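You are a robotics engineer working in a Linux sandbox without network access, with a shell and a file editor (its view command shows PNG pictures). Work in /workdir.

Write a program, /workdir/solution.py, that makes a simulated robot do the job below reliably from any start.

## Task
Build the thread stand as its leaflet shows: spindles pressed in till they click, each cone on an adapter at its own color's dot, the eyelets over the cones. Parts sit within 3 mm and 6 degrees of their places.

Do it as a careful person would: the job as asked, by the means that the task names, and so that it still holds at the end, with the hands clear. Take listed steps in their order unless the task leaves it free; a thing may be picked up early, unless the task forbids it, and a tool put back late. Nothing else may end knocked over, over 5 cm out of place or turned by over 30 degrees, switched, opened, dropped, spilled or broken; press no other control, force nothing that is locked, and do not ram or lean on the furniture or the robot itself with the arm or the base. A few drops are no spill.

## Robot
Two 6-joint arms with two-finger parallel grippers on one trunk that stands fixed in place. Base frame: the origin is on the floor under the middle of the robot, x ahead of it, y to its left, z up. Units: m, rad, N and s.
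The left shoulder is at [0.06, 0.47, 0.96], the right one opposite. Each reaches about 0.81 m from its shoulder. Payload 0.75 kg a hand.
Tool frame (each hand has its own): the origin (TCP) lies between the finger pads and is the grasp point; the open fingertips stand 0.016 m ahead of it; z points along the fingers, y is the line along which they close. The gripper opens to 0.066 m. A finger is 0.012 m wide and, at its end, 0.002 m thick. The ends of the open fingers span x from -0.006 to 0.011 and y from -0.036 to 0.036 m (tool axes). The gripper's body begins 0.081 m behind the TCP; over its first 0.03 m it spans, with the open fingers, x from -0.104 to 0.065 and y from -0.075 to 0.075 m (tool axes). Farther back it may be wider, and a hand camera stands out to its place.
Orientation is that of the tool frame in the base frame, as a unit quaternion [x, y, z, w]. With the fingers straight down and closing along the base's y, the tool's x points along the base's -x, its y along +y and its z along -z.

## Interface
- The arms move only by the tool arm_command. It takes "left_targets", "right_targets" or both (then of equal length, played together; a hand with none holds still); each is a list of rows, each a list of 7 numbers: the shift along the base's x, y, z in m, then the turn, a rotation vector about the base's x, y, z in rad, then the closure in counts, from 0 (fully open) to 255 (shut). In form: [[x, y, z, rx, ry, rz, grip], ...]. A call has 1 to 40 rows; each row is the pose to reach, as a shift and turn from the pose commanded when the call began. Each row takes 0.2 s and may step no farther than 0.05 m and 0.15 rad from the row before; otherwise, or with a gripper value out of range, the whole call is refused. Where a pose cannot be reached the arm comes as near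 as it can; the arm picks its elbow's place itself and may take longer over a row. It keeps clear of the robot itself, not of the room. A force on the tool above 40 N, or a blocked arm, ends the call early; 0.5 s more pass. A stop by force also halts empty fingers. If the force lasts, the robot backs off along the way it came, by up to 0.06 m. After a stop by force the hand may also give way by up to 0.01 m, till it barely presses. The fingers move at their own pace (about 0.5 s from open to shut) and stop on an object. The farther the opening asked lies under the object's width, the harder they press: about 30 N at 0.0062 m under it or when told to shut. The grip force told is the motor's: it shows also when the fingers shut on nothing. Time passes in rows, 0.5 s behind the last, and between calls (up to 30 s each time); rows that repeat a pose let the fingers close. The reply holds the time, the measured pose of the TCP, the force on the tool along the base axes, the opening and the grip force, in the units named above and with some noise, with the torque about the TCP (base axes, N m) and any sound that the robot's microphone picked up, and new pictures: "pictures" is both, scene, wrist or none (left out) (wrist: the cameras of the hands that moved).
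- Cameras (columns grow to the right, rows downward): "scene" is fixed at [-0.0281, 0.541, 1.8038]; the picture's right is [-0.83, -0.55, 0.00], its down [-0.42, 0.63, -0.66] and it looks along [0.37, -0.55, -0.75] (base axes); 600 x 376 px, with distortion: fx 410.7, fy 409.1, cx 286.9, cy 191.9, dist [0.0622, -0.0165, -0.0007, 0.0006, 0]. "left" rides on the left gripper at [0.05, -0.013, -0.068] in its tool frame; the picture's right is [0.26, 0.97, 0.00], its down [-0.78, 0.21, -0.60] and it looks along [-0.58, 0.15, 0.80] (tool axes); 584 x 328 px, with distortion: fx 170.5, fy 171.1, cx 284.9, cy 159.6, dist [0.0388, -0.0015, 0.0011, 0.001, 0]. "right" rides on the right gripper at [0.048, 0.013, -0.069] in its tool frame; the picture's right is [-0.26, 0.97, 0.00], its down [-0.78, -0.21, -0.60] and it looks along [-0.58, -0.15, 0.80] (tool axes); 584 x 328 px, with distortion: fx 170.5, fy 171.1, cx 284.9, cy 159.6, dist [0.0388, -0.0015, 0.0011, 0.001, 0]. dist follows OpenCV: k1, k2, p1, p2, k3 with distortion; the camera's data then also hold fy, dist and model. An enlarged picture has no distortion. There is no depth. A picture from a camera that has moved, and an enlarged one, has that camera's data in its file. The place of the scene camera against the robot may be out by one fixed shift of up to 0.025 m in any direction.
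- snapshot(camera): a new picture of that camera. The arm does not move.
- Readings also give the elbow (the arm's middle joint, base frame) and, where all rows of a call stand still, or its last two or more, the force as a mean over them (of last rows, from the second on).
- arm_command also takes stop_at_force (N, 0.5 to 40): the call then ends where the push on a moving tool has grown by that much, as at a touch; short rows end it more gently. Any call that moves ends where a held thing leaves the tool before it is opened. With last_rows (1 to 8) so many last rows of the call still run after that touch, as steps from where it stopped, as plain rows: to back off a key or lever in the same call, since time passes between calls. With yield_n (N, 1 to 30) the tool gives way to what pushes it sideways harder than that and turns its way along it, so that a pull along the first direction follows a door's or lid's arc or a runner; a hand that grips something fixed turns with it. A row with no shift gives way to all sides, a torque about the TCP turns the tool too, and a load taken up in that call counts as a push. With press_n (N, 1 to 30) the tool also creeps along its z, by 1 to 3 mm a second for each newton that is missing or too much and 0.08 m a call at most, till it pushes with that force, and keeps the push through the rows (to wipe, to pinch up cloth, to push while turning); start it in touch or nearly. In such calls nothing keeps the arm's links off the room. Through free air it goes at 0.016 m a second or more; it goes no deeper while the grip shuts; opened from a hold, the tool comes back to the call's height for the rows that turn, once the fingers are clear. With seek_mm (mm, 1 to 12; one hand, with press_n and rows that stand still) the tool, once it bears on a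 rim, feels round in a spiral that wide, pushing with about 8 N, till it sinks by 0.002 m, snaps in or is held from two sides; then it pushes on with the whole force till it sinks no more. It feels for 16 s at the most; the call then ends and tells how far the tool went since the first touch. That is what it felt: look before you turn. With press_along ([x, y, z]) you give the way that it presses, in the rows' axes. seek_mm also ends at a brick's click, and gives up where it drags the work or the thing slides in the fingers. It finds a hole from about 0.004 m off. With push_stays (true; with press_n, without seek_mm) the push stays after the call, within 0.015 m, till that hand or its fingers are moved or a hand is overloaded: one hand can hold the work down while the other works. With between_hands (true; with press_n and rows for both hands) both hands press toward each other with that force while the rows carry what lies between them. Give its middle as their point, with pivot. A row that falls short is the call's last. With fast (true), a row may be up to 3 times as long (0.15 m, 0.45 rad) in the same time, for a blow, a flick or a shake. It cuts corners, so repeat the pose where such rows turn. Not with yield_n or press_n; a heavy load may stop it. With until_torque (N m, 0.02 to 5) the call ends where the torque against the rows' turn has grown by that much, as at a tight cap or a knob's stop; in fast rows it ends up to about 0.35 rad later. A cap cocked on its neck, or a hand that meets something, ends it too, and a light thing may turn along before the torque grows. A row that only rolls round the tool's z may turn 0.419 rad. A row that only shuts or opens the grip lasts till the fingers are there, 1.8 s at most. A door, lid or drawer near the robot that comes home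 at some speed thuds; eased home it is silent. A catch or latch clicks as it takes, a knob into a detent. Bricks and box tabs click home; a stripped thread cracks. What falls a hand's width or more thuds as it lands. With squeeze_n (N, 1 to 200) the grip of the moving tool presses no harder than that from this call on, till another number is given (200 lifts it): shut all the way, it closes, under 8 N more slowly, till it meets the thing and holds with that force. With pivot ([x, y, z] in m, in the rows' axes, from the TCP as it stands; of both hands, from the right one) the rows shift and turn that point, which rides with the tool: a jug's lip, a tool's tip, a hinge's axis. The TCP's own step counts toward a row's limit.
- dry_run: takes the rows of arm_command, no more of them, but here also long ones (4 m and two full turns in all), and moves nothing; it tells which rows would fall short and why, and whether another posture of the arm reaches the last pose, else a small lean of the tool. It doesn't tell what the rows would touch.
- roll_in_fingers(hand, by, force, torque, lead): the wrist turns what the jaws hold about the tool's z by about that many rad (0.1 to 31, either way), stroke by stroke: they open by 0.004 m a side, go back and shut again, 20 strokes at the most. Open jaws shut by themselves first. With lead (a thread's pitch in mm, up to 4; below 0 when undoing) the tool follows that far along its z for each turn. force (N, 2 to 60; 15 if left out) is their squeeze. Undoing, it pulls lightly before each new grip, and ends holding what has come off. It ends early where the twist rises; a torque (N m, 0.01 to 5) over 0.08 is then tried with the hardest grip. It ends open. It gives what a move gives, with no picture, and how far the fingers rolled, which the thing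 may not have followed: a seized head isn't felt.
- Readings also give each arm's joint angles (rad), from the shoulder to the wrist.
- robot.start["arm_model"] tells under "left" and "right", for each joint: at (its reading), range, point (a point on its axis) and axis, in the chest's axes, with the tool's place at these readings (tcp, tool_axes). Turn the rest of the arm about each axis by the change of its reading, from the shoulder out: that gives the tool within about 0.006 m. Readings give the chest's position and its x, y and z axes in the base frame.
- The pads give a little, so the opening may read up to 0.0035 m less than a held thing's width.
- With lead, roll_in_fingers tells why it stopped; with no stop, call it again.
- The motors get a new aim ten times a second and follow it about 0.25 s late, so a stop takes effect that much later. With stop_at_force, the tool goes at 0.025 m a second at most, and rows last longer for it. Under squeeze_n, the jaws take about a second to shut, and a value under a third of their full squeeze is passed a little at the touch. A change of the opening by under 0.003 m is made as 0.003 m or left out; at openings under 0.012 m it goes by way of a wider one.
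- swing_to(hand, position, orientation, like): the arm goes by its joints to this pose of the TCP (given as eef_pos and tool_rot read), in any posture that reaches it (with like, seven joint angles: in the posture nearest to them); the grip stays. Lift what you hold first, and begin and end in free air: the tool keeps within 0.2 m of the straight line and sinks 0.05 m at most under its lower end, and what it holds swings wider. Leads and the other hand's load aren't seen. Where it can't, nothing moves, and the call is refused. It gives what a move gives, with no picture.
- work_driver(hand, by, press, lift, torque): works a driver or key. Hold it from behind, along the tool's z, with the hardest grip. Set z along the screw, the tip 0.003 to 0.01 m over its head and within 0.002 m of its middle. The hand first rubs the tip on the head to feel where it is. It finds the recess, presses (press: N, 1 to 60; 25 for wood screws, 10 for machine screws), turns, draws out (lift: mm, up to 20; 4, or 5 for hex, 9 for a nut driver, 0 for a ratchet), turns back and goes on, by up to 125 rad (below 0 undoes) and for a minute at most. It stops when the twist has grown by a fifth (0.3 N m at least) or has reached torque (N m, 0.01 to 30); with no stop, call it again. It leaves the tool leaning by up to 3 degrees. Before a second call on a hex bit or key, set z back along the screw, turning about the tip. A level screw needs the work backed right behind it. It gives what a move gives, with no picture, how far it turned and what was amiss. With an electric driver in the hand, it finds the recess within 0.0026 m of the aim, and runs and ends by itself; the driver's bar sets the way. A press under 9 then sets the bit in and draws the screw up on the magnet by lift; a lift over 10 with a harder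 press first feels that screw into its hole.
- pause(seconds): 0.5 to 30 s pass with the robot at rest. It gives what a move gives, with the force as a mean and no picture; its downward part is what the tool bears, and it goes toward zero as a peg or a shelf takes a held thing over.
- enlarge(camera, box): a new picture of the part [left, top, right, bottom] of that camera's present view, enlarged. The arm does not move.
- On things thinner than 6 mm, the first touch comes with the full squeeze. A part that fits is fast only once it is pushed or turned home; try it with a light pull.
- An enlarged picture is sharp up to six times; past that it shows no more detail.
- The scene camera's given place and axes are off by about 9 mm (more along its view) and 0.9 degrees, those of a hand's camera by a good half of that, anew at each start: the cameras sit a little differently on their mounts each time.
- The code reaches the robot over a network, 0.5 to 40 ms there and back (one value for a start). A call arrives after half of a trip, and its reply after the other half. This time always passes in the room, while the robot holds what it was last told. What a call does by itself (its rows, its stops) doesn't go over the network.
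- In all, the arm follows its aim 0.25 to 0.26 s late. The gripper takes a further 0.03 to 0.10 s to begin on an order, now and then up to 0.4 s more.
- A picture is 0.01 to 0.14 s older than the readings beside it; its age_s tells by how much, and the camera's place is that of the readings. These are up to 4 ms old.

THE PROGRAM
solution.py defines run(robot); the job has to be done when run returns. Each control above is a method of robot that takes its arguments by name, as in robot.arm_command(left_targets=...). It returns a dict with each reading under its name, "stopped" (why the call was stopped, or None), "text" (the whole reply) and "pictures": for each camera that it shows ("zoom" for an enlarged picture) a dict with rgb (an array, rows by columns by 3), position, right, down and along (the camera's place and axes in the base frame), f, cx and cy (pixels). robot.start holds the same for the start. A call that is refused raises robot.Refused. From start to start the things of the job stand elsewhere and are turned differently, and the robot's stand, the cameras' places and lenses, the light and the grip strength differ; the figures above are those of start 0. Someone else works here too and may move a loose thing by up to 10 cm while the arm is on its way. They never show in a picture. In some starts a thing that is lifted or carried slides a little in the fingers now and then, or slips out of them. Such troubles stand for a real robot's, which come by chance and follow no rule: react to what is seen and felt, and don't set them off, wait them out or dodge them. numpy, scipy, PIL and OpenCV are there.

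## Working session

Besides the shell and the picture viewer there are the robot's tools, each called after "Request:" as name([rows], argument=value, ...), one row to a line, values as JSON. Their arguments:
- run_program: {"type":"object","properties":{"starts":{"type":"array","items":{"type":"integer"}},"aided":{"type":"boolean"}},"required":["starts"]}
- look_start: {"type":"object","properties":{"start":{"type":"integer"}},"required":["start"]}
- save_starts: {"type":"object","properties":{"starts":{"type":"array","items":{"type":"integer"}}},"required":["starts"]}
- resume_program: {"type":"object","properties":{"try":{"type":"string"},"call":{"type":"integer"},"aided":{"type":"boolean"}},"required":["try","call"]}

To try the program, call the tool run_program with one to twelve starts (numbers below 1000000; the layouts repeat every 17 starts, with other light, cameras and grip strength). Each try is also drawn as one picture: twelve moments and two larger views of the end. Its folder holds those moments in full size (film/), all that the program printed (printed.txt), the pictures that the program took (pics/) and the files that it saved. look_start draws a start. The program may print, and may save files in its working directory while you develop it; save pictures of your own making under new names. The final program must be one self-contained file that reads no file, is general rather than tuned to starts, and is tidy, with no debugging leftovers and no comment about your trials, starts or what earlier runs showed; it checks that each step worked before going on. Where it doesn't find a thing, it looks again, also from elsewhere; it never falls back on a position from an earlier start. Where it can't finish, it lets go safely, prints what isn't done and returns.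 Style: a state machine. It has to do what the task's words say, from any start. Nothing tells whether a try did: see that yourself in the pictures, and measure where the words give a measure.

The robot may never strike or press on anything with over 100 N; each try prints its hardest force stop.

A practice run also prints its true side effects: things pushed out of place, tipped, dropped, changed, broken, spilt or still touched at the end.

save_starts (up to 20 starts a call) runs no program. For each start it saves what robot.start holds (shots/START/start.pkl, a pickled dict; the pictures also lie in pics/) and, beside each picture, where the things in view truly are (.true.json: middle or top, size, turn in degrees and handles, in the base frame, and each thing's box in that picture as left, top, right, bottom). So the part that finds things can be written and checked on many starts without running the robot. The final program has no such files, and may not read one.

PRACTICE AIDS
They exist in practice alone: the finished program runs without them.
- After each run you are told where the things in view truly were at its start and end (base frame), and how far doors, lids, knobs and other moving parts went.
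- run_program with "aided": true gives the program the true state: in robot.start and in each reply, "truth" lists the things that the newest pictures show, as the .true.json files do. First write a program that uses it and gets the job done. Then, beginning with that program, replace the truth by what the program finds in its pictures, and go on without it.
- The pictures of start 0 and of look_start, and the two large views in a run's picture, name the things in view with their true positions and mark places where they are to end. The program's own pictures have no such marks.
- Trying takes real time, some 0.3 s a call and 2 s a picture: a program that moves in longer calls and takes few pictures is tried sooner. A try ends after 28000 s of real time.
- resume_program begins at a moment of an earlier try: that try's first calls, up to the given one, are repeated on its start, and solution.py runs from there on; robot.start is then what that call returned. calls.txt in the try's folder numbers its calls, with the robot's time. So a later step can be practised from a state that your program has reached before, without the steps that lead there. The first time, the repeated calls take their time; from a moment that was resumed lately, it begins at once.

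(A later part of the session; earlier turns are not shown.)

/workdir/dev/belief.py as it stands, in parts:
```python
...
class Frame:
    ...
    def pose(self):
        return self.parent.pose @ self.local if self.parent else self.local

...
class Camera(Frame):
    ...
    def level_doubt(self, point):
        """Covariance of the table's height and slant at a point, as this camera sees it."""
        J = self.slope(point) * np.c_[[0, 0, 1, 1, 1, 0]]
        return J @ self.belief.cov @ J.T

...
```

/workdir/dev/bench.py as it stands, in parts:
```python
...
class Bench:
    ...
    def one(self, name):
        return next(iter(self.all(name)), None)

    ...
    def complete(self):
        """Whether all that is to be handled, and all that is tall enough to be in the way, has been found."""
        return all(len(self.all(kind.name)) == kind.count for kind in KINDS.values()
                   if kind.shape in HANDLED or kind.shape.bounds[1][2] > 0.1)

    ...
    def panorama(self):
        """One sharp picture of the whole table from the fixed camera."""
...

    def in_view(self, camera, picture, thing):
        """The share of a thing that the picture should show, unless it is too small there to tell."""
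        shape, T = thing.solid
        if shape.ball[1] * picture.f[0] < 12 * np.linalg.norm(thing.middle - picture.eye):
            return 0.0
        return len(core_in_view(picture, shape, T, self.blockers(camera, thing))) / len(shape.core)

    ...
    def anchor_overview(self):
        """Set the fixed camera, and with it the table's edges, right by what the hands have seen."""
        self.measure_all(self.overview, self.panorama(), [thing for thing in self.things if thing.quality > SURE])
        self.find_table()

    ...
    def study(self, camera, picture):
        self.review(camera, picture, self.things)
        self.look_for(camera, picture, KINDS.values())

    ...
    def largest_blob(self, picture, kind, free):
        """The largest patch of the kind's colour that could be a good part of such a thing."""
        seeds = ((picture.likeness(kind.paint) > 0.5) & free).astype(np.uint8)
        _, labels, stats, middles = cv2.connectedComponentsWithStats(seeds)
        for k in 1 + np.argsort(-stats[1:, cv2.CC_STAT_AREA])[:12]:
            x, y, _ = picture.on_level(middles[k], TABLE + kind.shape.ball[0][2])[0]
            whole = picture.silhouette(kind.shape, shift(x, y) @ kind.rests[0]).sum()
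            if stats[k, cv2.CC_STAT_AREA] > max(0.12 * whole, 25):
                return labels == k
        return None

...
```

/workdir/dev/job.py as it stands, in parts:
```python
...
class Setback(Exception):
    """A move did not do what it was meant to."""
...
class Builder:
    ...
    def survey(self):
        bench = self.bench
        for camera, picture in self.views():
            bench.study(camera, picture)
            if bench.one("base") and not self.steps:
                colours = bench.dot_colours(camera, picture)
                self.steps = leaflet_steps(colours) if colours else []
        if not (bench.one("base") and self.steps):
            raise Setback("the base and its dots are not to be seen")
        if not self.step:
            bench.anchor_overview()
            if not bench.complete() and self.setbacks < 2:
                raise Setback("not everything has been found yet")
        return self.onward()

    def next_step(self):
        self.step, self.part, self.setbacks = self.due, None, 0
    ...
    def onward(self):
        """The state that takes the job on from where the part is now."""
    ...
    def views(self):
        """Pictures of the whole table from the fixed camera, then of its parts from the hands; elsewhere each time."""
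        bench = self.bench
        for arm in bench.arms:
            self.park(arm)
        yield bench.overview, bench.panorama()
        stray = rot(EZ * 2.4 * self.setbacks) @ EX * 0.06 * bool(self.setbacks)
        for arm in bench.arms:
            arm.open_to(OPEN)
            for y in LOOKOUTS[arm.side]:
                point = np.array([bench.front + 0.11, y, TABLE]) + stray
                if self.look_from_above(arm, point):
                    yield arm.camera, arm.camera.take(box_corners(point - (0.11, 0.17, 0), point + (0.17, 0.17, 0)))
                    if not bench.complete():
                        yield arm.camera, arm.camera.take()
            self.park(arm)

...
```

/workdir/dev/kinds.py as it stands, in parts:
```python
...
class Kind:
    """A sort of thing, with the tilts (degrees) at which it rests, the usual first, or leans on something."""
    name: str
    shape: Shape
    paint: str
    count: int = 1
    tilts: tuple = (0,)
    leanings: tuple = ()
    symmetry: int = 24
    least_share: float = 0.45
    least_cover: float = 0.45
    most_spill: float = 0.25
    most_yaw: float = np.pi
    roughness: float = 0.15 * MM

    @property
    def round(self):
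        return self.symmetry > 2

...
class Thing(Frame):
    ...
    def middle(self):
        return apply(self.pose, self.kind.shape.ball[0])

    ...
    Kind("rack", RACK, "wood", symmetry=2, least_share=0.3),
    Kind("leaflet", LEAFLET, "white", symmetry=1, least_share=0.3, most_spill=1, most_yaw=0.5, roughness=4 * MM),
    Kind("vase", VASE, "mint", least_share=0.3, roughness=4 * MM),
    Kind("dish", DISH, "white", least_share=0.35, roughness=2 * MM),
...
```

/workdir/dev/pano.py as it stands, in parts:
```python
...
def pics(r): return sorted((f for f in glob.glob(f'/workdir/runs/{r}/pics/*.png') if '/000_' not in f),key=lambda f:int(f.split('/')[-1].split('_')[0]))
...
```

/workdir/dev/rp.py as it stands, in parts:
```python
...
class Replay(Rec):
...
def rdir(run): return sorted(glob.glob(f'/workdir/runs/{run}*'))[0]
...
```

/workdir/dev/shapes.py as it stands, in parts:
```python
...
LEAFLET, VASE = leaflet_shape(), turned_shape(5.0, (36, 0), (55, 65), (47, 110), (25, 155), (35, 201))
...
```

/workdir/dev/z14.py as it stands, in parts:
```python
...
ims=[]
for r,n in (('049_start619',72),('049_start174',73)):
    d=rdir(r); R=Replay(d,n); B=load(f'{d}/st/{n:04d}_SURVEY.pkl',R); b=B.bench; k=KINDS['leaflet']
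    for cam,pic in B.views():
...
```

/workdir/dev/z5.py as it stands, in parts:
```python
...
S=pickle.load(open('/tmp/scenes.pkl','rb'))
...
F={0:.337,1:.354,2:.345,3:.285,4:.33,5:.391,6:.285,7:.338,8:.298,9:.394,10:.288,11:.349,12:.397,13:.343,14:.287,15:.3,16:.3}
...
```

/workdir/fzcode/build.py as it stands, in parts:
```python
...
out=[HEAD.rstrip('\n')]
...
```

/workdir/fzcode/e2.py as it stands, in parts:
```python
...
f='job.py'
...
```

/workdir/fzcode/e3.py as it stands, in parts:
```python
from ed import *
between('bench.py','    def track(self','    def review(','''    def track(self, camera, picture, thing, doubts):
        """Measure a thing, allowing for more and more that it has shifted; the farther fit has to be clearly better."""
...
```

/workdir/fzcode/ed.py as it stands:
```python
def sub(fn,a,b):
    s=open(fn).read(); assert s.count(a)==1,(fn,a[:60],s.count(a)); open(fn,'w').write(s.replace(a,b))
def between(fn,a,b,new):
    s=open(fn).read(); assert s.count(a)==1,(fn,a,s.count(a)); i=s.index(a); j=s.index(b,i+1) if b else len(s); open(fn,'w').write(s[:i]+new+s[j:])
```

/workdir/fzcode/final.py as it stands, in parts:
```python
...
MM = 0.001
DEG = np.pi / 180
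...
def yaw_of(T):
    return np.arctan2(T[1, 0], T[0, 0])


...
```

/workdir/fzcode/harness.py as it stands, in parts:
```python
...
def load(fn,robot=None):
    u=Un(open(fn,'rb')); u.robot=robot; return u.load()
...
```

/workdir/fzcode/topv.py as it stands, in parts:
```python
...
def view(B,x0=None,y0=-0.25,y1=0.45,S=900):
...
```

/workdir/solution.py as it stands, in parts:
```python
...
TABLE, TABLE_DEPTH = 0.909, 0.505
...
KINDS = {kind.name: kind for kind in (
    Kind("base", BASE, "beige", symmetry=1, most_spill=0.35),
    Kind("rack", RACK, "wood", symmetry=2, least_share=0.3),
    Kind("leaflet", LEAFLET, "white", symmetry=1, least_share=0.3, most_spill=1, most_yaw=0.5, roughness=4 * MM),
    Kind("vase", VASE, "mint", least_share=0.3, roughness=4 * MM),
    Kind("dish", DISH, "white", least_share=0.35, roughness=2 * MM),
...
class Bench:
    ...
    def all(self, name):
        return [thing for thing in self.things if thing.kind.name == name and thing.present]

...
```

View /workdir/v/a.png

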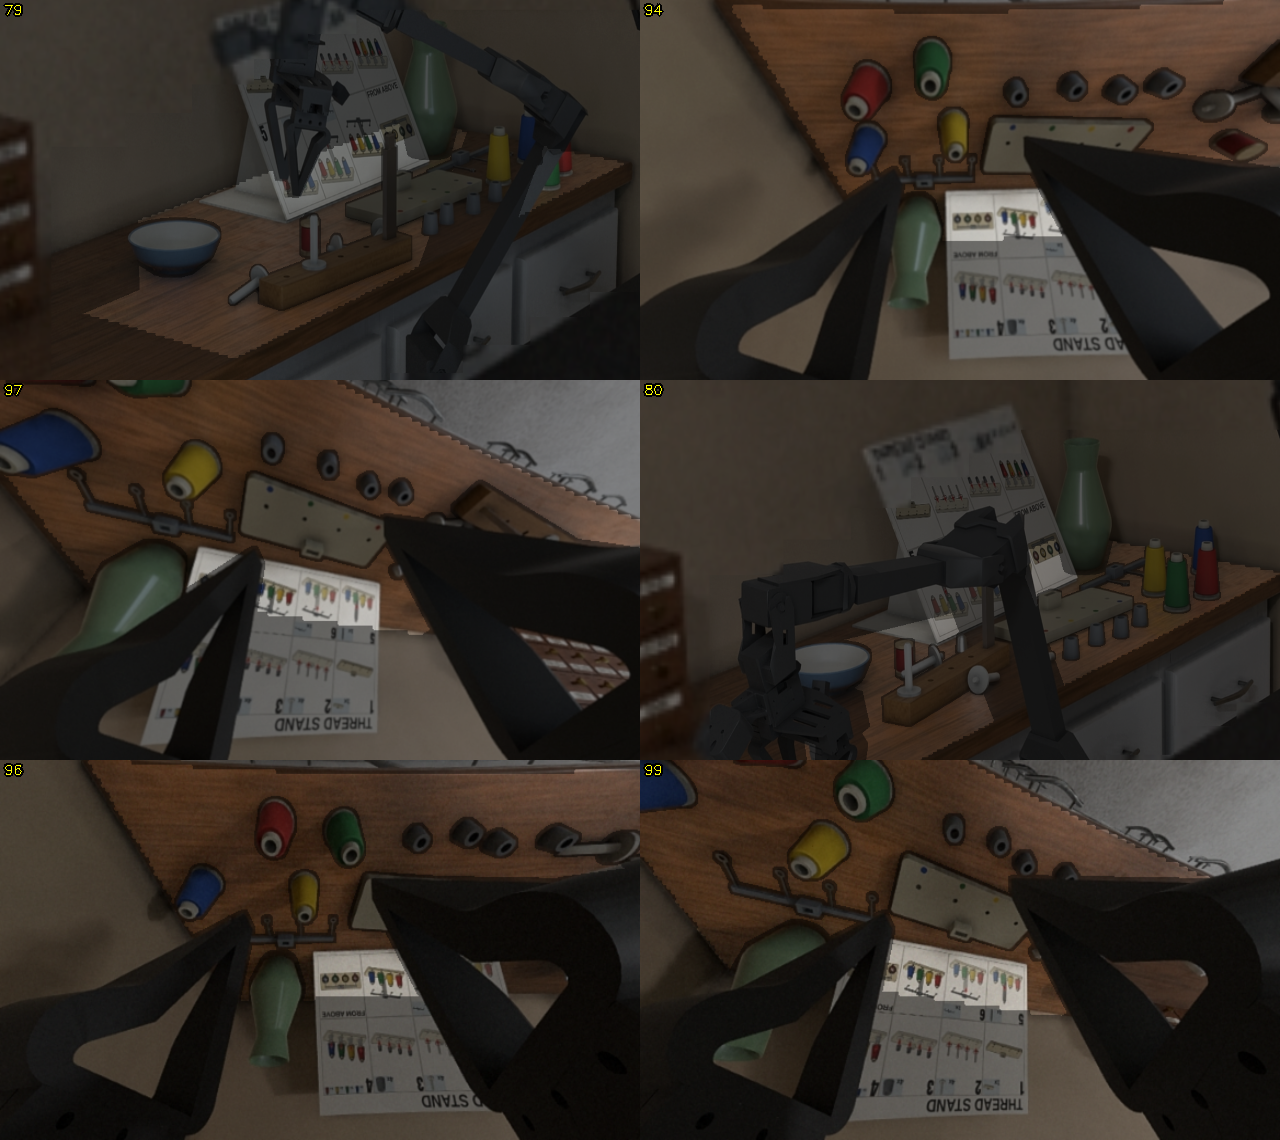

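```bash
cd /workdir/dev; python - <<'E'
from ed import *
sub('kinds.py','''    least_share: float = 0.45
''','''    least_patch: float = 0.12
    least_share: float = 0.45
''')
sub('kinds.py','''    Kind("leaflet", LEAFLET, "white", symmetry=1, least_share=0.3, most_spill=1, most_yaw=0.5, roughness=4 * MM),
''','''    Kind("leaflet", LEAFLET, "white", symmetry=1, least_patch=0.03, least_share=0.3, most_spill=1, most_yaw=0.5,
         roughness=4 * MM),
''')
sub('bench.py','max(0.12 * whole, 25)','max(kind.least_patch * whole, 25)')
E
cat > z15.py <<'E'
from rp import *
for r,n in (('049_start619',6),('049_start619',39),('049_start619',72),('049_start174',6),('049_start174',40),('049_start174',73))[int(sys.argv[1])::2]:
    d=rdir(r); R=Replay(d,n); B=load(f'{d}/st/{n:04d}_SURVEY.pkl',R); b=B.bench; out=[]
    try:
      for cam,pic in B.views():
        b.study(cam,pic); t=next((t for t in b.things if t.kind.name=='leaflet'),None)
        out.append(t and (R.n,t.middle.round(3).tolist(),round(yaw_of(t.pose)/DEG),round(float(t.quality),2),t.misses))
    except Exception as e: out.append(repr(e))
    print(r,n,out,flush=True)
E
(python z15.py 0 > /tmp/b0 2>&1 &  python z15.py 1 > /tmp/b1 2>&1; wait); cat /tmp/b0 /tmp/b1; python - <<'E'
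from harness import *
for r in ('044_start500','042_start412'):
    t=load(sorted(glob.glob(f'/workdir/runs/{r}/st/*_PICK.pkl'))[0]).bench.one('leaflet'); print(r,t.middle,yaw_of(t.pose)/DEG)
E
```

```text
049_start619 6 [(13, [0.841, -0.386, 1.042], 3, 0.58, 0), (16, [0.855, -0.385, 1.042], 3, 0.58, 0), (17, [0.855, -0.385, 1.042], 3, 0.58, 0), (19, [0.869, -0.387, 1.042], 3, 0.58, 0), (20, [0.884, -0.407, 1.041], 2, 0.62, 0), (24, [0.884, -0.407, 1.041], 2, 0.62, 0), (25, [0.884, -0.407, 1.041], 2, 0.62, 0), (27, [0.884, -0.407, 1.041], 2, 0.62, 0), (28, [0.876, -0.382, 1.041], 1, 0.62, 0), (30, [0.876, -0.381, 1.041], 1, 0.62, 0), (31, [0.88, -0.387, 1.041], 1, 0.62, 0)]
049_start619 72 [(79, [0.737, -0.195, 1.042], 0, 0.5, 0), (82, [0.737, -0.196, 1.042], 0, 0.5, 0), (83, [0.735, -0.189, 1.042], 0, 0.9, 0), (85, [0.735, -0.189, 1.042], 0, 0.9, 0), (86, [0.735, -0.188, 1.042], 0, 0.9, 0), (90, [0.735, -0.188, 1.042], 0, 0.9, 0), 'Diverged(91)']
049_start174 40 [None, None, (51, [0.768, -0.166, 1.041], 7, 0.81, 0), (53, [0.767, -0.165, 1.041], 7, 0.81, 0), 'Diverged(54)']
049_start619 39 [(46, [0.745, -0.193, 1.042], 0, 0.42, 0), (49, [0.744, -0.192, 1.042], 0, 0.42, 0), (50, [0.744, -0.191, 1.042], 0, 0.9, 0), (52, [0.746, -0.194, 1.042], 0, 0.9, 0), (53, [0.738, -0.187, 1.042], 0, 0.9, 0), (57, [0.738, -0.187, 1.042], 0, 0.9, 0), 'Diverged(58)']
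Traceback (most recent call last):
  File "/workdir/dev/z15.py", line 3, in <module>
    d=rdir(r); R=Replay(d,n); B=load(f'{d}/st/{n:04d}_SURVEY.pkl',R); b=B.bench; out=[]
                                ~~~~^^^^^^^^^^^^^^^^^^^^^^^^^^^^^^^^
  File "/workdir/dev/harness.py", line 41, in load
    u=Un(open(fn,'rb')); u.robot=robot; return u.load()
         ~~~~^^^^^^^^^
FileNotFoundError: [Errno 2] No such file or directory: '/workdir/runs/049_start174/st/0006_SURVEY.pkl'
044_start500 [ 0.74 -0.19  1.04] -0.5024678899496279
042_start412 [ 0.76 -0.17  1.04] 2.137366704130129
```

```bash
cd /workdir/dev; python - <<'E'
from ed import *
sub('bench.py','''    def in_view(self, camera, picture, thing):
''','''    def overview_doubt(self):
        """How far along the table the fixed camera may misplace a thing; it is much for a low and distant view."""
        point = np.array([self.front + 0.15, -0.2, TABLE])
        ray = point - self.overview.pose[:3, 3]
        return self.overview.level_doubt(point)[2, 2] ** 0.5 * np.linalg.norm(ray[:2]) / -ray[2]

    def in_view(self, camera, picture, thing):
''')
sub('job.py','''        yield bench.overview, bench.panorama()
''','''        panorama = bench.panorama()
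        if bench.overview_doubt() < 0.07:
            yield bench.overview, panorama
''')
between('job.py','''        if not (bench.one("base") and self.steps):
            raise Setback("the base and its''','''        return self.onward()

    def next_step''','''        if not self.step:
            bench.anchor_overview()
        if not (bench.one("base") and self.steps):
            raise Setback("the base and its dots are not to be seen")
        if not (self.step or bench.complete() or self.setbacks > 1):
            raise Setback("not everything has been found yet")
''')
E
sed -n '/def survey/,/def next_step/p' job.py; awk 'length>120' bench.py job.py belief.py kinds.py; python - <<'E'
from z5 import *
S[619]=[f for f in pics('047_start619') if f.endswith('_scene.png')][0]
out=[]
for n in S:
    e=np.array(json.load(open(S[n][:-4]+'.json'))['position']); r=np.array([F[n%17]+.15,-.2,TABLE])-e; h=np.hypot(*r[:2])
    out.append((round(float(np.hypot(.014,h*.8*DEG)*h/-r[2]),3),n))
print(sorted(out)[-10:])
E
cp sol_dev.py ../solution.py
```

```text
    def survey(self):
        bench = self.bench
        for camera, picture in self.views():
            bench.study(camera, picture)
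            if bench.one("base") and not self.steps:
                colours = bench.dot_colours(camera, picture)
                self.steps = leaflet_steps(colours) if colours else []
        if not self.step:
            bench.anchor_overview()
        if not (bench.one("base") and self.steps):
            raise Setback("the base and its dots are not to be seen")
        if not (self.step or bench.complete() or self.setbacks > 1):
            raise Setback("not everything has been found yet")
        return self.onward()

    def next_step(self):
[(0.034, 228), (0.035, 176), (0.036, 119), (0.038, 172), (0.04, 122), (0.045, 402), (0.046, 342), (0.102, 185), (0.146, 174), (0.157, 619)]
```

Request:
run_program(starts=[619,174,185,601], aided=true)

```text
start 619: the program ran to its end; ended at 956 s after 611 calls; force stops 0; side effects: none; picture: runs/050_start619/film.png
truly, at the start (base frame, m): thread stand base middle [0.534, -0.19, 0.928], turned -93.0 degrees; red thread cone middle [0.426, -0.5, 0.95], turned -23.0 degrees; cone adapter middle [0.438, -0.142, 0.922], turned 59.0 degrees; yellow thread cone middle [0.487, -0.384, 0.95], turned -16.0 degrees; cone adapter middle [0.432, -0.213, 0.922], turned 114.0 degrees; green thread cone middle [0.402, -0.413, 0.95], turned 25.0 degrees; cone adapter middle [0.437, -0.293, 0.922], turned 73.0 degrees; blue thread cone middle [0.509, -0.528, 0.95], turned -156.0 degrees; flat mast middle [0.412, 0.06, 0.994], turned -96.0 degrees; thread guide bar middle [0.586, -0.445, 0.917], turned -90.0 degrees; cone spindle middle [0.482, 0.316, 0.922], turned 12.0 degrees; cone spindle middle [0.43, 0.229, 0.963], turned -96.0 degrees; cone spindle middle [0.459, 0.1, 0.922], turned -46.0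 degrees; cone spindle middle [0.458, 0.032, 0.922], turned 146.0 degrees; spindle rack middle [0.424, 0.177, 0.923], turned -96.0 degrees; spool of red thread middle [0.53, 0.11, 0.93], turned 90.0 degrees
truly, at the end (base frame, m): thread stand base middle [0.534, -0.19, 0.928], turned -93.0 degrees; cone adapter middle [0.522, -0.156, 0.944], turned 33.0 degrees; red thread cone middle [0.525, -0.092, 0.972], turned 19.0 degrees; yellow thread cone middle [0.523, -0.156, 0.972], turned 26.0 degrees; green thread cone middle [0.518, -0.221, 0.972], turned 37.0 degrees; blue thread cone middle [0.516, -0.288, 0.972], turned -113.0 degrees; flat mast middle [0.568, -0.192, 0.994], turned -93.0 degrees; thread guide bar middle [0.547, -0.191, 1.063], turned -93.0 degrees; cone spindle middle [0.525, -0.091, 0.954], turned 32.0 degrees; cone spindle middle [0.522, -0.157, 0.954], turned 109.0 degrees; cone spindle middle [0.516, -0.288, 0.954], turned 174.0 degrees
truly, parts that move: glue drawer slides from 0 (shut) to 320 (open) mm: 0 at the start, 0 to 0 on the way, 0 at the end; spares drawer slides from 0 (shut) to 320 (open) mm: 0 at the start, 0 to 0 on the way, 0 at the end
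#39 survey: not everything has been found yet
done 14 calls 611 wall 1638 cpu 223 rss 291

start 174: the program ran to its end; ended at 1445 s after 980 calls; force stops 0; side effects: none; picture: runs/050_start174/film.png
truly, at the start (base frame, m): thread stand base middle [0.528, -0.176, 0.928], turned -95.0 degrees; red thread cone middle [0.4, -0.44, 0.95], turned 140.0 degrees; cone adapter middle [0.423, -0.123, 0.922], turned 42.0 degrees; yellow thread cone middle [0.489, -0.404, 0.95], turned -149.0 degrees; cone adapter middle [0.41, -0.177, 0.922], turned -119.0 degrees; green thread cone middle [0.408, -0.351, 0.95], turned 59.0 degrees; cone adapter middle [0.416, -0.243, 0.922], turned -5.0 degrees; blue thread cone middle [0.482, -0.562, 0.95], turned 98.0 degrees; flat mast middle [0.505, 0.063, 0.994], turned -83.0 degrees; thread guide bar middle [0.587, -0.445, 0.917], turned -90.0 degrees; cone spindle middle [0.477, 0.289, 0.963], turned -83.0 degrees; cone spindle middle [0.45, 0.139, 0.922], turned -124.0 degrees; cone spindle middle [0.572, 0.151, 0.922], turned -20.0 degrees; cone spindle middle [0.433, 0.018, 0.922], turned -170.0 degrees; spindle rack middle [0.491, 0.18, 0.923], turned -83.0 degrees; thimble middle [0.59, 0.03, 0.92], turned 90.0 degrees
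truly, at the end (base frame, m): thread stand base middle [0.528, -0.176, 0.928], turned -95.0 degrees; cone adapter middle [0.512, -0.207, 0.944], turned 159.0 degrees; red thread cone middle [0.522, -0.077, 0.972], turned -180.0 degrees; yellow thread cone middle [0.518, -0.141, 0.972], turned -124.0 degrees; green thread cone middle [0.511, -0.206, 0.972], turned 69.0 degrees; blue thread cone middle [0.506, -0.272, 0.972], turned 168.0 degrees; flat mast middle [0.562, -0.179, 0.994], turned -95.0 degrees; thread guide bar middle [0.539, -0.176, 1.065], turned -95.0 degrees
truly, parts that move: glue drawer slides from 0 (shut) to 320 (open) mm: 0 at the start, 0 to 0 on the way, 0 at the end; spares drawer slides from 0 (shut) to 320 (open) mm: 0 at the start, 0 to 0 on the way, 0 at the end; bulb drawer slides from 0 (shut) to 320 (open) mm: 0 at the start, 0 to 0 on the way, 0 at the end; odds drawer slides from 0 (shut) to 320 (open) mm: 0 at the start, 0 to 0 on the way, 0 at the end; red thread drawer slides from 0 (shut) to 135 (open) mm: 0 at the start, 0 to 0 on the way, 0 at the end
#257 pick: the adapter is not where it was
#717 line_up: the bar does not go on
#872 check_seat: the bar is not home
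#894 press_home: there is no free way for the right hand
#916 press_home: there is no free way for the right hand
#937 press_home: there is no free way for the right hand
#959 press_home: there is no free way for the right hand
#980 press_home: there is no free way for the right hand
done 13 calls 980 wall 2439 cpu 277 rss 291

start 185: the program ran to its end; ended at 1385 s after 732 calls; force stops 0; side effects: none; picture: runs/050_start185/film.png
truly, at the start (base frame, m): thread stand base middle [0.499, -0.165, 0.928], turned -86.0 degrees; cone adapter middle [0.323, -0.042, 0.922], turned 101.0 degrees; red thread cone middle [0.34, -0.456, 0.95], turned 90.0 degrees; cone adapter middle [0.391, -0.149, 0.922], turned -56.0 degrees; yellow thread cone middle [0.458, -0.403, 0.95], turned -116.0 degrees; cone adapter middle [0.338, -0.178, 0.922], turned -75.0 degrees; green thread cone middle [0.362, -0.331, 0.95], turned -138.0 degrees; cone adapter middle [0.353, -0.243, 0.922], turned -165.0 degrees; blue thread cone middle [0.425, -0.495, 0.95], turned -72.0 degrees; flat mast middle [0.365, 0.025, 0.994], turned -92.0 degrees; thread guide bar middle [0.536, -0.445, 0.917], turned -90.0 degrees; cone spindle middle [0.424, 0.295, 0.922], turned 177.0 degrees; cone spindle middle [0.331, 0.212, 0.922], turned -159.0 degrees; cone spindle middle [0.308, 0.131, 0.922], turned 179.0 degrees; cone spindle middle [0.4, 0.017, 0.922], turned -138.0 degrees; spindle rack middle [0.369, 0.142, 0.923], turned -92.0 degrees
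truly, at the end (base frame, m): thread stand base middle [0.499, -0.165, 0.928], turned -86.0 degrees; cone adapter middle [0.478, -0.067, 0.944], turned 76.0 degrees; red thread cone middle [0.34, -0.456, 0.95], turned 90.0 degrees; cone adapter middle [0.487, -0.199, 0.944], turned -68.0 degrees; yellow thread cone middle [0.458, -0.403, 0.95], turned -116.0 degrees; cone adapter middle [0.483, -0.133, 0.944], turned -72.0 degrees; green thread cone middle [0.362, -0.331, 0.95], turned -138.0 degrees; cone adapter middle [0.353, -0.243, 0.922], turned -165.0 degrees; blue thread cone middle [0.425, -0.495, 0.95], turned -72.0 degrees; flat mast middle [0.546, 0.444, 0.921], turned -90.0 degrees; thread guide bar middle [0.536, -0.445, 0.917], turned -90.0 degrees; cone spindle middle [0.478, -0.067, 0.954], turned 168.0 degrees; cone spindle middle [0.487, -0.199, 0.954], turned 23.0 degrees; cone spindle middle [0.483, -0.133, 0.954], turned 116.0 degrees; cone spindle middle [0.491, -0.265, 0.954], turned 72.0 degrees
truly, parts that move: yellow thread drawer slides from 0 (shut) to 135 (open) mm: 0 at the start, 0 to 0 on the way, 0 at the end; bobbins drawer slides from 0 (shut) to 135 (open) mm: 0 at the start, 0 to 0 on the way, 0 at the end; glue drawer slides from 0 (shut) to 320 (open) mm: 0 at the start, 0 to 0 on the way, 0 at the end; spares drawer slides from 0 (shut) to 320 (open) mm: 0 at the start, 0 to 0 on the way, 0 at the end
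#39 survey: not everything has been found yet
#72 survey: not everything has been found yet
#116 hand_over: the spindle is not where it was
#130 hand_over: the spindle is not where it was
#147 pick: the spindle is not where it was
#183 pick: the fingers closed to 0.0 mm
#270 pick: the spindle is not where it was
#387 check_seat: the spindle is not home
#578 make_room: no adapter is within sight and reach
#579 make_room: no adapter is within sight and reach
#601 make_room: no adapter is within sight and reach
#622 make_room: no adapter is within sight and reach
#643 make_room: no adapter is within sight and reach
#664 make_room: no adapter is within sight and reach
#685 make_room: no adapter is within sight and reach
#706 make_room: no adapter is within sight and reach
#732 make_room: no adapter is within sight and reach
done 7 calls 732 wall 2060 cpu 452 rss 332

start 601: the program ran to its end; ended at 880 s after 579 calls; force stops 0; side effects: none; picture: runs/050_start601/film.png
truly, at the start (base frame, m): thread stand base middle [0.509, -0.286, 0.928], turned -99.0 degrees; cone adapter middle [0.373, -0.211, 0.922], turned -44.0 degrees; red thread cone middle [0.379, -0.547, 0.95], turned -4.0 degrees; cone adapter middle [0.381, -0.155, 0.922], turned 173.0 degrees; yellow thread cone middle [0.45, -0.513, 0.95], turned -89.0 degrees; cone adapter middle [0.4, -0.3, 0.922], turned -83.0 degrees; green thread cone middle [0.369, -0.432, 0.95], turned 17.0 degrees; cone adapter middle [0.354, -0.286, 0.922], turned -113.0 degrees; blue thread cone middle [0.378, -0.644, 0.95], turned -169.0 degrees; flat mast middle [0.375, -0.078, 0.994], turned -90.0 degrees; thread guide bar middle [0.535, -0.569, 0.917], turned -93.0 degrees; cone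 spindle middle [0.421, 0.19, 0.922], turned -161.0 degrees; cone spindle middle [0.416, 0.047, 0.935], turned -10.0 degrees; cone spindle middle [0.336, 0.017, 0.922], turned -120.0 degrees; cone spindle middle [0.328, -0.033, 0.922], turned 170.0 degrees; red thread drawer middle [0.717, 0.493, 1.086], slid to 0.0 (shut 0.0, open 0.135)
truly, at the end (base frame, m): thread stand base middle [0.508, -0.286, 0.928], turned -98.0 degrees; cone adapter middle [0.481, -0.382, 0.944], turned -67.0 degrees; red thread cone middle [0.508, -0.185, 0.972], turned 48.0 degrees; cone adapter middle [0.509, -0.186, 0.944], turned 168.0 degrees; yellow thread cone middle [0.499, -0.251, 0.972], turned -68.0 degrees; cone adapter middle [0.49, -0.316, 0.944], turned -92.0 degrees; green thread cone middle [0.489, -0.316, 0.972], turned 38.0 degrees; cone adapter middle [0.499, -0.251, 0.944], turned -92.0 degrees; blue thread cone middle [0.482, -0.381, 0.972], turned -132.0 degrees; flat mast middle [0.542, -0.291, 0.994], turned -98.0 degrees; thread guide bar middle [0.52, -0.288, 1.063], turned -98.0 degrees; cone spindle middle [0.499, -0.251, 0.954], turned -99.0 degrees; cone spindle middle [0.49, -0.317, 0.954], turned 139.0 degrees; cone spindle middle [0.48, -0.382, 0.954], turned -42.0 degrees
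truly, parts that move: red thread drawer slides from 0 (shut) to 135 (open) mm: 0 at the start, 0 to 0 on the way, 0 at the end; glue drawer slides from 0 (shut) to 320 (open) mm: 0 at the start, 0 to 0 on the way, 0 at the end; spares drawer slides from 0 (shut) to 320 (open) mm: 0 at the start, 0 to 0 on the way, 0 at the end
done 14 calls 579 wall 1505 cpu 180 rss 324
```

```bash
cd /workdir; cp bak/solution_v5.py solution.py; cd dev; cat > z16.py <<'E'
from harness import *
r=sys.argv[1]
for f in sorted(glob.glob(f'/workdir/runs/{r}/st/*_RECOVER.pkl'))[:int(sys.argv[2])]:
    b=load(f).bench
    print(f[-16:],f'front {b.front:.3f} wall {b.wall:.3f} doubt {b.overview_doubt():.3f}','base',b.one('base') and b.one('base').middle.round(3).tolist(),'missing',[k.name for k in KINDS.values() if len(b.all(k.name))<k.count],'weak',[(t.kind.name,t.middle.round(2).tolist(),round(float(t.quality),2),t.misses) for t in b.things if t.quality<.5])
E
python z16.py 050_start185 11; sed -n '/== call 6 /,/== call 39 /p' ../runs/050_start185/log.txt | grep -v "^#\|travel" | cut -c1-110 | tail -90
```

```text
0039_RECOVER.pkl front 0.310 wall -0.648 doubt 0.002 base [0.509, -0.171, 0.93] missing ['mast', 'spindle'] weak [('spindle', [0.31, 0.04, 0.92], 0.0, 1), ('thimble', [0.43, 0.06, 0.92], 0.42, 0), ('green cone', [0.37, -0.33, 0.95], 0.48, 0), ('leaflet', [0.7, 0.01, 1.04], 0.37, 0)]
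0072_RECOVER.pkl front 0.310 wall -0.644 doubt 0.001 base [0.51, -0.174, 0.93] missing ['rack', 'dish', 'mast'] weak [('thimble', [0.43, 0.06, 0.92], 0.43, 0), ('rack', [0.39, 0.14, 0.92], 0.0, 2), ('dish', [0.5, 0.29, 0.93], 0.0, 1), ('spindle', [0.31, 0.03, 0.92], 0.46, 0), ('spindle', [0.43, 0.13, 0.94], 0.46, 0), ('spindle', [0.41, 0.01, 0.92], 0.46, 0)]
0116_RECOVER.pkl front 0.309 wall -0.641 doubt 0.001 base [0.51, -0.174, 0.93] missing ['mast'] weak [('dish', [0.55, 0.3, 0.93], 0.42, 0), ('rack', [0.32, 0.13, 0.92], 0.44, 0), ('mast', [0.35, -0.09, 0.91], 0.0, 1), ('spindle', [0.6, -0.34, 0.92], 0.44, 0), ('spindle', [0.42, 0.01, 0.92], 0.46, 0), ('spindle', [0.52, 0.11, 0.94], 0.4, 0)]
0130_RECOVER.pkl front 0.311 wall -0.640 doubt 0.001 base [0.51, -0.174, 0.93] missing ['dish'] weak [('dish', [0.55, 0.3, 0.93], 0.0, 1), ('spindle', [0.42, 0.01, 0.92], 0.47, 0)]
0147_RECOVER.pkl front 0.309 wall -0.635 doubt 0.001 base [0.511, -0.175, 0.93] missing ['red cone', 'green cone', 'spindle'] weak [('red cone', [0.35, -0.46, 0.95], 0.0, 1), ('green cone', [0.37, -0.34, 0.95], 0.0, 1), ('dish', [0.56, 0.29, 0.93], 0.48, 0), ('spindle', [0.33, 0.13, 0.92], 0.0, 1)]
0183_RECOVER.pkl front 0.309 wall -0.644 doubt 0.001 base [0.508, -0.173, 0.93] missing ['spindle'] weak [('spindle', [0.36, 0.06, 0.95], 0.0, 2), ('spindle', [0.34, 0.06, 0.96], 0.44, 0), ('dish', [0.63, -0.37, 0.93], 0.27, 0), ('spool', [0.49, 0.1, 0.93], 0.49, 0)]
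0270_RECOVER.pkl front 0.308 wall -0.634 doubt 0.001 base [0.507, -0.17, 0.93] missing [] weak [('dish', [0.63, -0.37, 0.93], 0.32, 0), ('thimble', [0.56, 0.03, 0.92], 0.38, 0)]
0387_RECOVER.pkl front 0.308 wall -0.634 doubt 0.001 base [0.505, -0.168, 0.93] missing [] weak [('dish', [0.63, -0.37, 0.93], 0.32, 0), ('thimble', [0.55, 0.03, 0.92], 0.38, 0)]
0578_RECOVER.pkl front 0.305 wall -0.631 doubt 0.001 base [0.503, -0.165, 0.93] missing [] weak [('dish', [0.63, -0.36, 0.93], 0.43, 0), ('thimble', [0.55, 0.03, 0.92], 0.38, 0)]
0579_RECOVER.pkl front 0.305 wall -0.631 doubt 0.001 base [0.503, -0.165, 0.93] missing [] weak [('dish', [0.63, -0.36, 0.93], 0.43, 0), ('thimble', [0.55, 0.03, 0.92], 0.38, 0)]
0601_RECOVER.pkl front 0.302 wall -0.636 doubt 0.001 base [0.502, -0.164, 0.93] missing [] weak [('dish', [0.63, -0.36, 0.93], 0.43, 0)]
   #20 left spindle sh0.69 cov0.93 sup40 d[ 0.  -0.1  0.1 -0.  -0.1 -0. ]
   #20 left dish FAILED
   #20 left bar FAILED
   #20 left new leaflet FAILED
   #20 left new spool sh0.47 cov0.81 sup22 d[ 0.4 -0.2 -0.  -0.  -0.  -0. ]
   #20 left new adapter sh0.54 cov0.63 sup12 d[ 0.1 -0.6 -0.9  0.2 -0.2 -0.3]
   #20 left new adapter sh0.74 cov0.60 sup16 d[ 5.2 -4.1 -5.3  0.4 -0.1  0.5]
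   #20 left new adapter sh0.54 cov0.63 sup11 d[ 0.8 -3.2 -3.5  0.  -0.  -0. ]
   #24 right new red cone sh0.81 cov0.54 sup101 d[-0.1 -0.8  0.7  1.2 -0.4 -0.3]
   #24 right new green cone sh0.79 cov0.61 sup95 d[ 0.1 -0.6  0.6  0.1  0.  -0. ]
   #24 right new blue cone sh0.81 cov0.76 sup106 d[-0.  -0.1  0.  -0.  -0.  -0. ]
   #24 right new bar sh0.82 cov0.73 sup210 d[-0.1 -0.2  0.1  0.   0.   0. ]
   #24 right new adapter sh0.54 cov0.60 sup23 d[-0.4  0.4 -0.1  0.8  0.5 -0.9]
   #25 right bar sh0.66 cov0.89 sup92 d[ 0.   0.1  0.1 -0.  -0.   0. ]
   #25 right blue cone sh0.69 cov0.71 sup52 d[-0.   0.  -0.1  0.  -0.  -0. ]
   #25 right green cone sh0.72 cov0.58 sup66 d[ 0. -0.  0. -0.  0.  0.]
   #25 right red cone sh0.71 cov0.52 sup75 d[ 0.   0.  -0.1  0.   0.  -0. ]
   #25 right new vase sh0.70 cov0.80 sup77 d[-2.9 -2.6 -3.2 -0.  -0.   0. ]
   #25 right new dish FAILED
   #25 right new adapter sh0.75 cov0.83 sup10 d[-1.4 -1.5 -1.8  0.1 -0.   0. ]
   #27 right bar sh0.74 cov0.87 sup170 d[-2.4  0.6  0.2 -0.  -0.1 -0.2]
   #27 right blue cone sh0.78 cov0.82 sup99 d[-0.3 -0.1 -0.7 -0.  -0.2  0.2]
   #27 right green cone sh0.82 cov0.53 sup104 d[ 0.1 -0.1 -0.1 -0.  -0.   0. ]
   #27 right red cone sh0.85 cov0.70 sup101 d[-0.1  0.  -0.   0.   0.  -0. ]
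   #27 right adapter FAILED
   #27 right adapter sh0.52 cov0.78 sup28 d[  8.5 -25.  -26.5   0.1   1.6  -1.4]
   #27 right adapter FAILED
   #27 right new base sh0.86 cov0.94 sup180 d[-0.  -0.4  0.5  0.  -0.1 -0. ]
   #27 right new yellow cone sh0.74 cov0.80 sup93 d[-0.1  0.1  0.1 -0.  -0.  -0. ]
   #27 right new adapter sh0.77 cov0.68 sup72 d[-0. -0.  0.  0. -0. -0.]
   #27 right new adapter sh0.77 cov0.70 sup69 d[-0. -0.  0.  0. -0. -0.]
   #28 right base sh0.85 cov0.99 sup151 d[ 0.1  0.1  0.1  0.   0.  -0. ]
   #28 right bar sh0.66 cov0.88 sup74 d[-0. -0. -0. -0. -0.  0.]
   #28 right blue cone sh0.72 cov0.80 sup68 d[ 0.  -0.  -0.1  0.  -0.   0. ]
   #28 right yellow cone sh0.62 cov0.78 sup44 d[ 0.   0.1  0.1 -0.   0.   0. ]
   #28 right red cone sh0.74 cov0.66 sup71 d[ 0. -0. -0. -0. -0.  0.]
   #28 right spindle FAILED
   #28 right green cone sh0.67 cov0.48 sup64 d[ 0.  -0.  -0.1  0.  -0.   0. ]
   #28 right new leaflet sh0.35 cov0.96 sup43 d[ 1.9 -0.3 -0.2  0.   0.2 -0.2]
   #28 right new adapter sh0.82 cov0.73 sup48 d[-0.3 -0.  -0.1  0.   0.   0. ]
   #28 right new adapter sh0.55 cov0.57 sup19 d[-0.7 -0.1 -0.2  0.   0.   0. ]
   #28 right new adapter sh0.57 cov0.64 sup13 d[-1.   1.1  1.3 -0.2 -0.  -0.1]
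   #30 right base sh0.90 cov0.98 sup306 d[ 0.7 -2.   0.7  0.2  0.  -0.1]
   #30 right adapter sh0.77 cov0.82 sup62 d[ 0.4  0.4  0.4 -0.  -0.   0. ]
   #30 right adapter sh0.88 cov0.81 sup89 d[ 0.1 -0.2 -0.  -0.  -0.1  0. ]
   #30 right adapter sh0.80 cov0.83 sup76 d[ 0.1 -0.   0.1 -0.  -0.   0. ]
   #30 right new spool sh0.75 cov0.71 sup41 d[ 0.1  0.2  0.1 -0.   0.   0. ]
   #31 right leaflet FAILED
   #31 right base sh0.88 cov0.97 sup278 d[ 0.   0.1  0.  -0.  -0.  -0. ]
   #31 right rack FAILED
   #31 right bar sh0.72 cov0.89 sup171 d[-0.   0.4 -0.2 -0.  -0.  -0.1]
   #31 right vase sh0.55 cov0.93 sup32 d[-1.4  4.4  4.5 -0.   0.  -0. ]
   #31 right yellow cone sh0.75 cov0.81 sup97 d[-0.  -0.1 -0.4 -0.  -0.  -0. ]
   #31 right new leaflet sh0.50 cov0.73 sup78 d[ 0.  -0.1 -0.2 -0.   0.  -0. ]
   #31 right new dish sh0.79 cov0.79 sup28 d[-12.    0.8   0.2   0.   -0.    0. ]
   #39 scene base sh0.67 cov0.97 sup141 d[ -0.8   1.7 -21.3   0.1  -2.    0.1]
   #39 scene rack FAILED
   #39 scene dish sh0.65 cov0.49 sup68 d[-1.   0.9 -4.3 -0.  -0.  -0.1]
   #39 scene blue cone sh0.75 cov0.97 sup62 d[-2.5  0.3  3.2 -0.  -0.2  0. ]
   #39 scene yellow cone sh0.91 cov0.99 sup46 d[-0.2  0.1  0.1 -0.   0.   0. ]
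   #39 scene red cone sh0.83 cov0.97 sup97 d[-0.   0.2 -0.1  0.   0.   0.1]
   #39 scene spindle FAILED
   #39 scene adapter sh0.80 cov0.92 sup41 d[ 0.3 -0.3 -1.  -0.  -0.  -0. ]
   #39 scene adapter sh0.82 cov0.92 sup54 d[ 0.2 -0.3 -0.3 -0.  -0.  -0. ]
   #39 scene adapter sh0.85 cov0.91 sup50 d[ 0.  -0.   0.1  0.  -0.   0. ]
   #39 scene adapter FAILED
   #39 scene rack sh0.66 cov0.81 sup121 d[-77.6 -13.5  33.3  -0.9  -1.3   0.7]
   #39 scene dish FAILED
   #39 scene blue cone FAILED
   #39 scene yellow cone FAILED
   #39 scene red cone sh0.61 cov0.00 sup60 d[12.3 -9.8  9.5  1.1  1.   0.5]
   #39 scene spindle FAILED
   #39 scene adapter FAILED
   #39 scene adapter FAILED
   #39 scene adapter FAILED
   #39 scene adapter FAILED
   #39 scene base FAILED
   #39 scene dish sh0.63 cov0.53 sup72 d[  9.9   4.2 -29.4  -0.3   0.1   0.2]
   #39 scene blue cone sh0.69 cov0.76 sup60 d[-21.8  -7.7   7.1   0.4  -1.   -0.4]
   #39 scene yellow cone sh0.81 cov0.99 sup68 d[ 0.9 -0.2  3.5 -0.1 -0.3 -0.1]
   #39 scene red cone sh0.80 cov0.97 sup94 d[-0.1  0.7 -2.2  0.2 -0.   0.3]
   #39 scene spindle FAILED
   #39 scene adapter sh0.79 cov0.92 sup41 d[ 1.6 -0.6  1.9 -0.2 -0.3 -0. ]
   #39 scene adapter sh0.82 cov0.92 sup54 d[ 0.3 -0.2  0.7 -0.  -0.   0. ]
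   #39 scene adapter sh0.86 cov0.90 sup51 d[-0.1  0.1 -0.   0.   0.   0. ]
   #39 scene adapter FAILED
   #39 scene base sh0.76 cov0.98 sup179 d[-0.2 -0.5 -3.  -0.  -0.   0.1]
   #39 scene rack FAILED
!! survey: not everything has been found yet
== call 39 RECOVER  done 0 wall 140 cpu 42
```

```bash
cd /workdir/dev; python lg.py 050_start174 640 920 | cut -c1-2200
```

```text
/workdir/runs/050_start174 
717 RECOV xsleaf | 725 SET_D
732 PICK bar R:h19 w32/42 l-30 c3.3 t0 xrbar | 742 LINE_ s31.8/4.8 31.8/4.9 22.9/3.5 s25.6/7.0 22.4/4.8 s15.3/13.5 27.3/3.2 s29.6/2.9 20.3/0.5 s23.1/2.5 20.4/0.1 s12.7/9.8 27.6/3.8 23.8/4.1 20.0/3.8 20.2/3.6 19.9/0.7 s25.3/4.9 21.2/3.1 s14.0/11.4 28.5/2.4 s29.0/2.3 21.0/0.7 s24.3/2.2 22.9/1.2 s13.3/10.7 23.8/6.3 s25.9/5.5 22.1/5.4 20.0/2.5 18.8/0.7 s24.4/3.5 22.7/2.0 s28.1/2.8 14.1/0.5 s3.2/9.0 29.3/7.2 xsmast s29.1/7.4 19.4/1.5 xsmast s19.4/1.3 20.1/0.3 xsmast s20.3/0.5 17.3/0.7 s17.3/2.2 17.3/2.4 20.3/0.8 s25.2/3.0 20.0/4.2 s12.4/9.9 24.9/3.6 s26.9/5.0 20.1/0.9 s20.3/0.9 16.4/0.7 s11.5/7.3 15.4/1.2 s11.1/7.9 29.1/5.4 s30.3/5.1 20.0/2.3 xsbar s29.5/4.6 xrmast 20.7/0.8 s21.1/0.7 17.0/1.4 s12.5/8.2 23.5/5.3 s25.0/5.2 18.6/1.4 s12.6/6.8 12.2/2.1 s8.9/8.6 4.0/3.1 s-0.0/4.2 | 858 PRESS P5:5.6 s5.7/12.6 s7.5/7.7 | 866 CHECK xrbar xrbar 3.8/0.0 s5.0/0.1 xrbar xrbar 5.7/0.2 s5.4/0.2 !! check_seat: the bar is not home
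872 RECOV
872 SURVE xsleaf xsbar | 894 PRESS R:h21 w32/42 l-30 c3.3 t12 !! press_home: there is no free way for the right hand
894 RECOV
894 SURVE xsleaf xsbar xlthim | 916 PRESS R:h21 w32/42 l-30 c3.3 t12 !! press_home: there is no free way for the right hand
916 RECOV
916 SURVE xsleaf xlspoo xlred 
```

```bash
cd /workdir; ls; ls bak | tail -20; cmp solution.py bak/solution_v5.py && echo same_v5; wc -l dev/*.py | tail -40; ls runs | tail -12
```

```text
bak
data
dev
fzcode
lst.py
mont.py
pics
runs
shots
solution.py
start0
v
dev_026
dev_030
dev_033
dev_036
dev_040
dev_042
dev_045
dev_047
solution_v1.py
solution_v2.py
solution_v3.py
solution_v4.py
solution_v5.py
same_v5
    11 dev/t2.py
     8 dev/t3.py
    11 dev/t4.py
    17 dev/t5.py
     8 dev/t6.py
     5 dev/t7.py
    12 dev/top.py
    13 dev/topv.py
    13 dev/tt.py
    17 dev/v1.py
    17 dev/v2.py
   321 dev/vis.py
   168 dev/vis_old.py
    10 dev/wl.py
    19 dev/x1.py
    38 dev/xl.py
    33 dev/y1.py
    10 dev/y2.py
     8 dev/y3.py
    41 dev/y4.py
     7 dev/y5.py
    29 dev/y6.py
    10 dev/y7.py
     6 dev/z1.py
     8 dev/z10.py
    17 dev/z11.py
     7 dev/z12.py
     5 dev/z13.py
    18 dev/z14.py
     9 dev/z15.py
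     5 dev/z16.py
     9 dev/z2.py
    11 dev/z3.py
     9 dev/z4.py
    20 dev/z5.py
    15 dev/z6.py
    16 dev/z7.py
    11 dev/z8.py
    11 dev/z9.py
  7538 total
047_start617
047_start618
047_start619
048_start174
048_start185
048_start619
049_start174
049_start619
050_start174
050_start185
050_start601
050_start619
```

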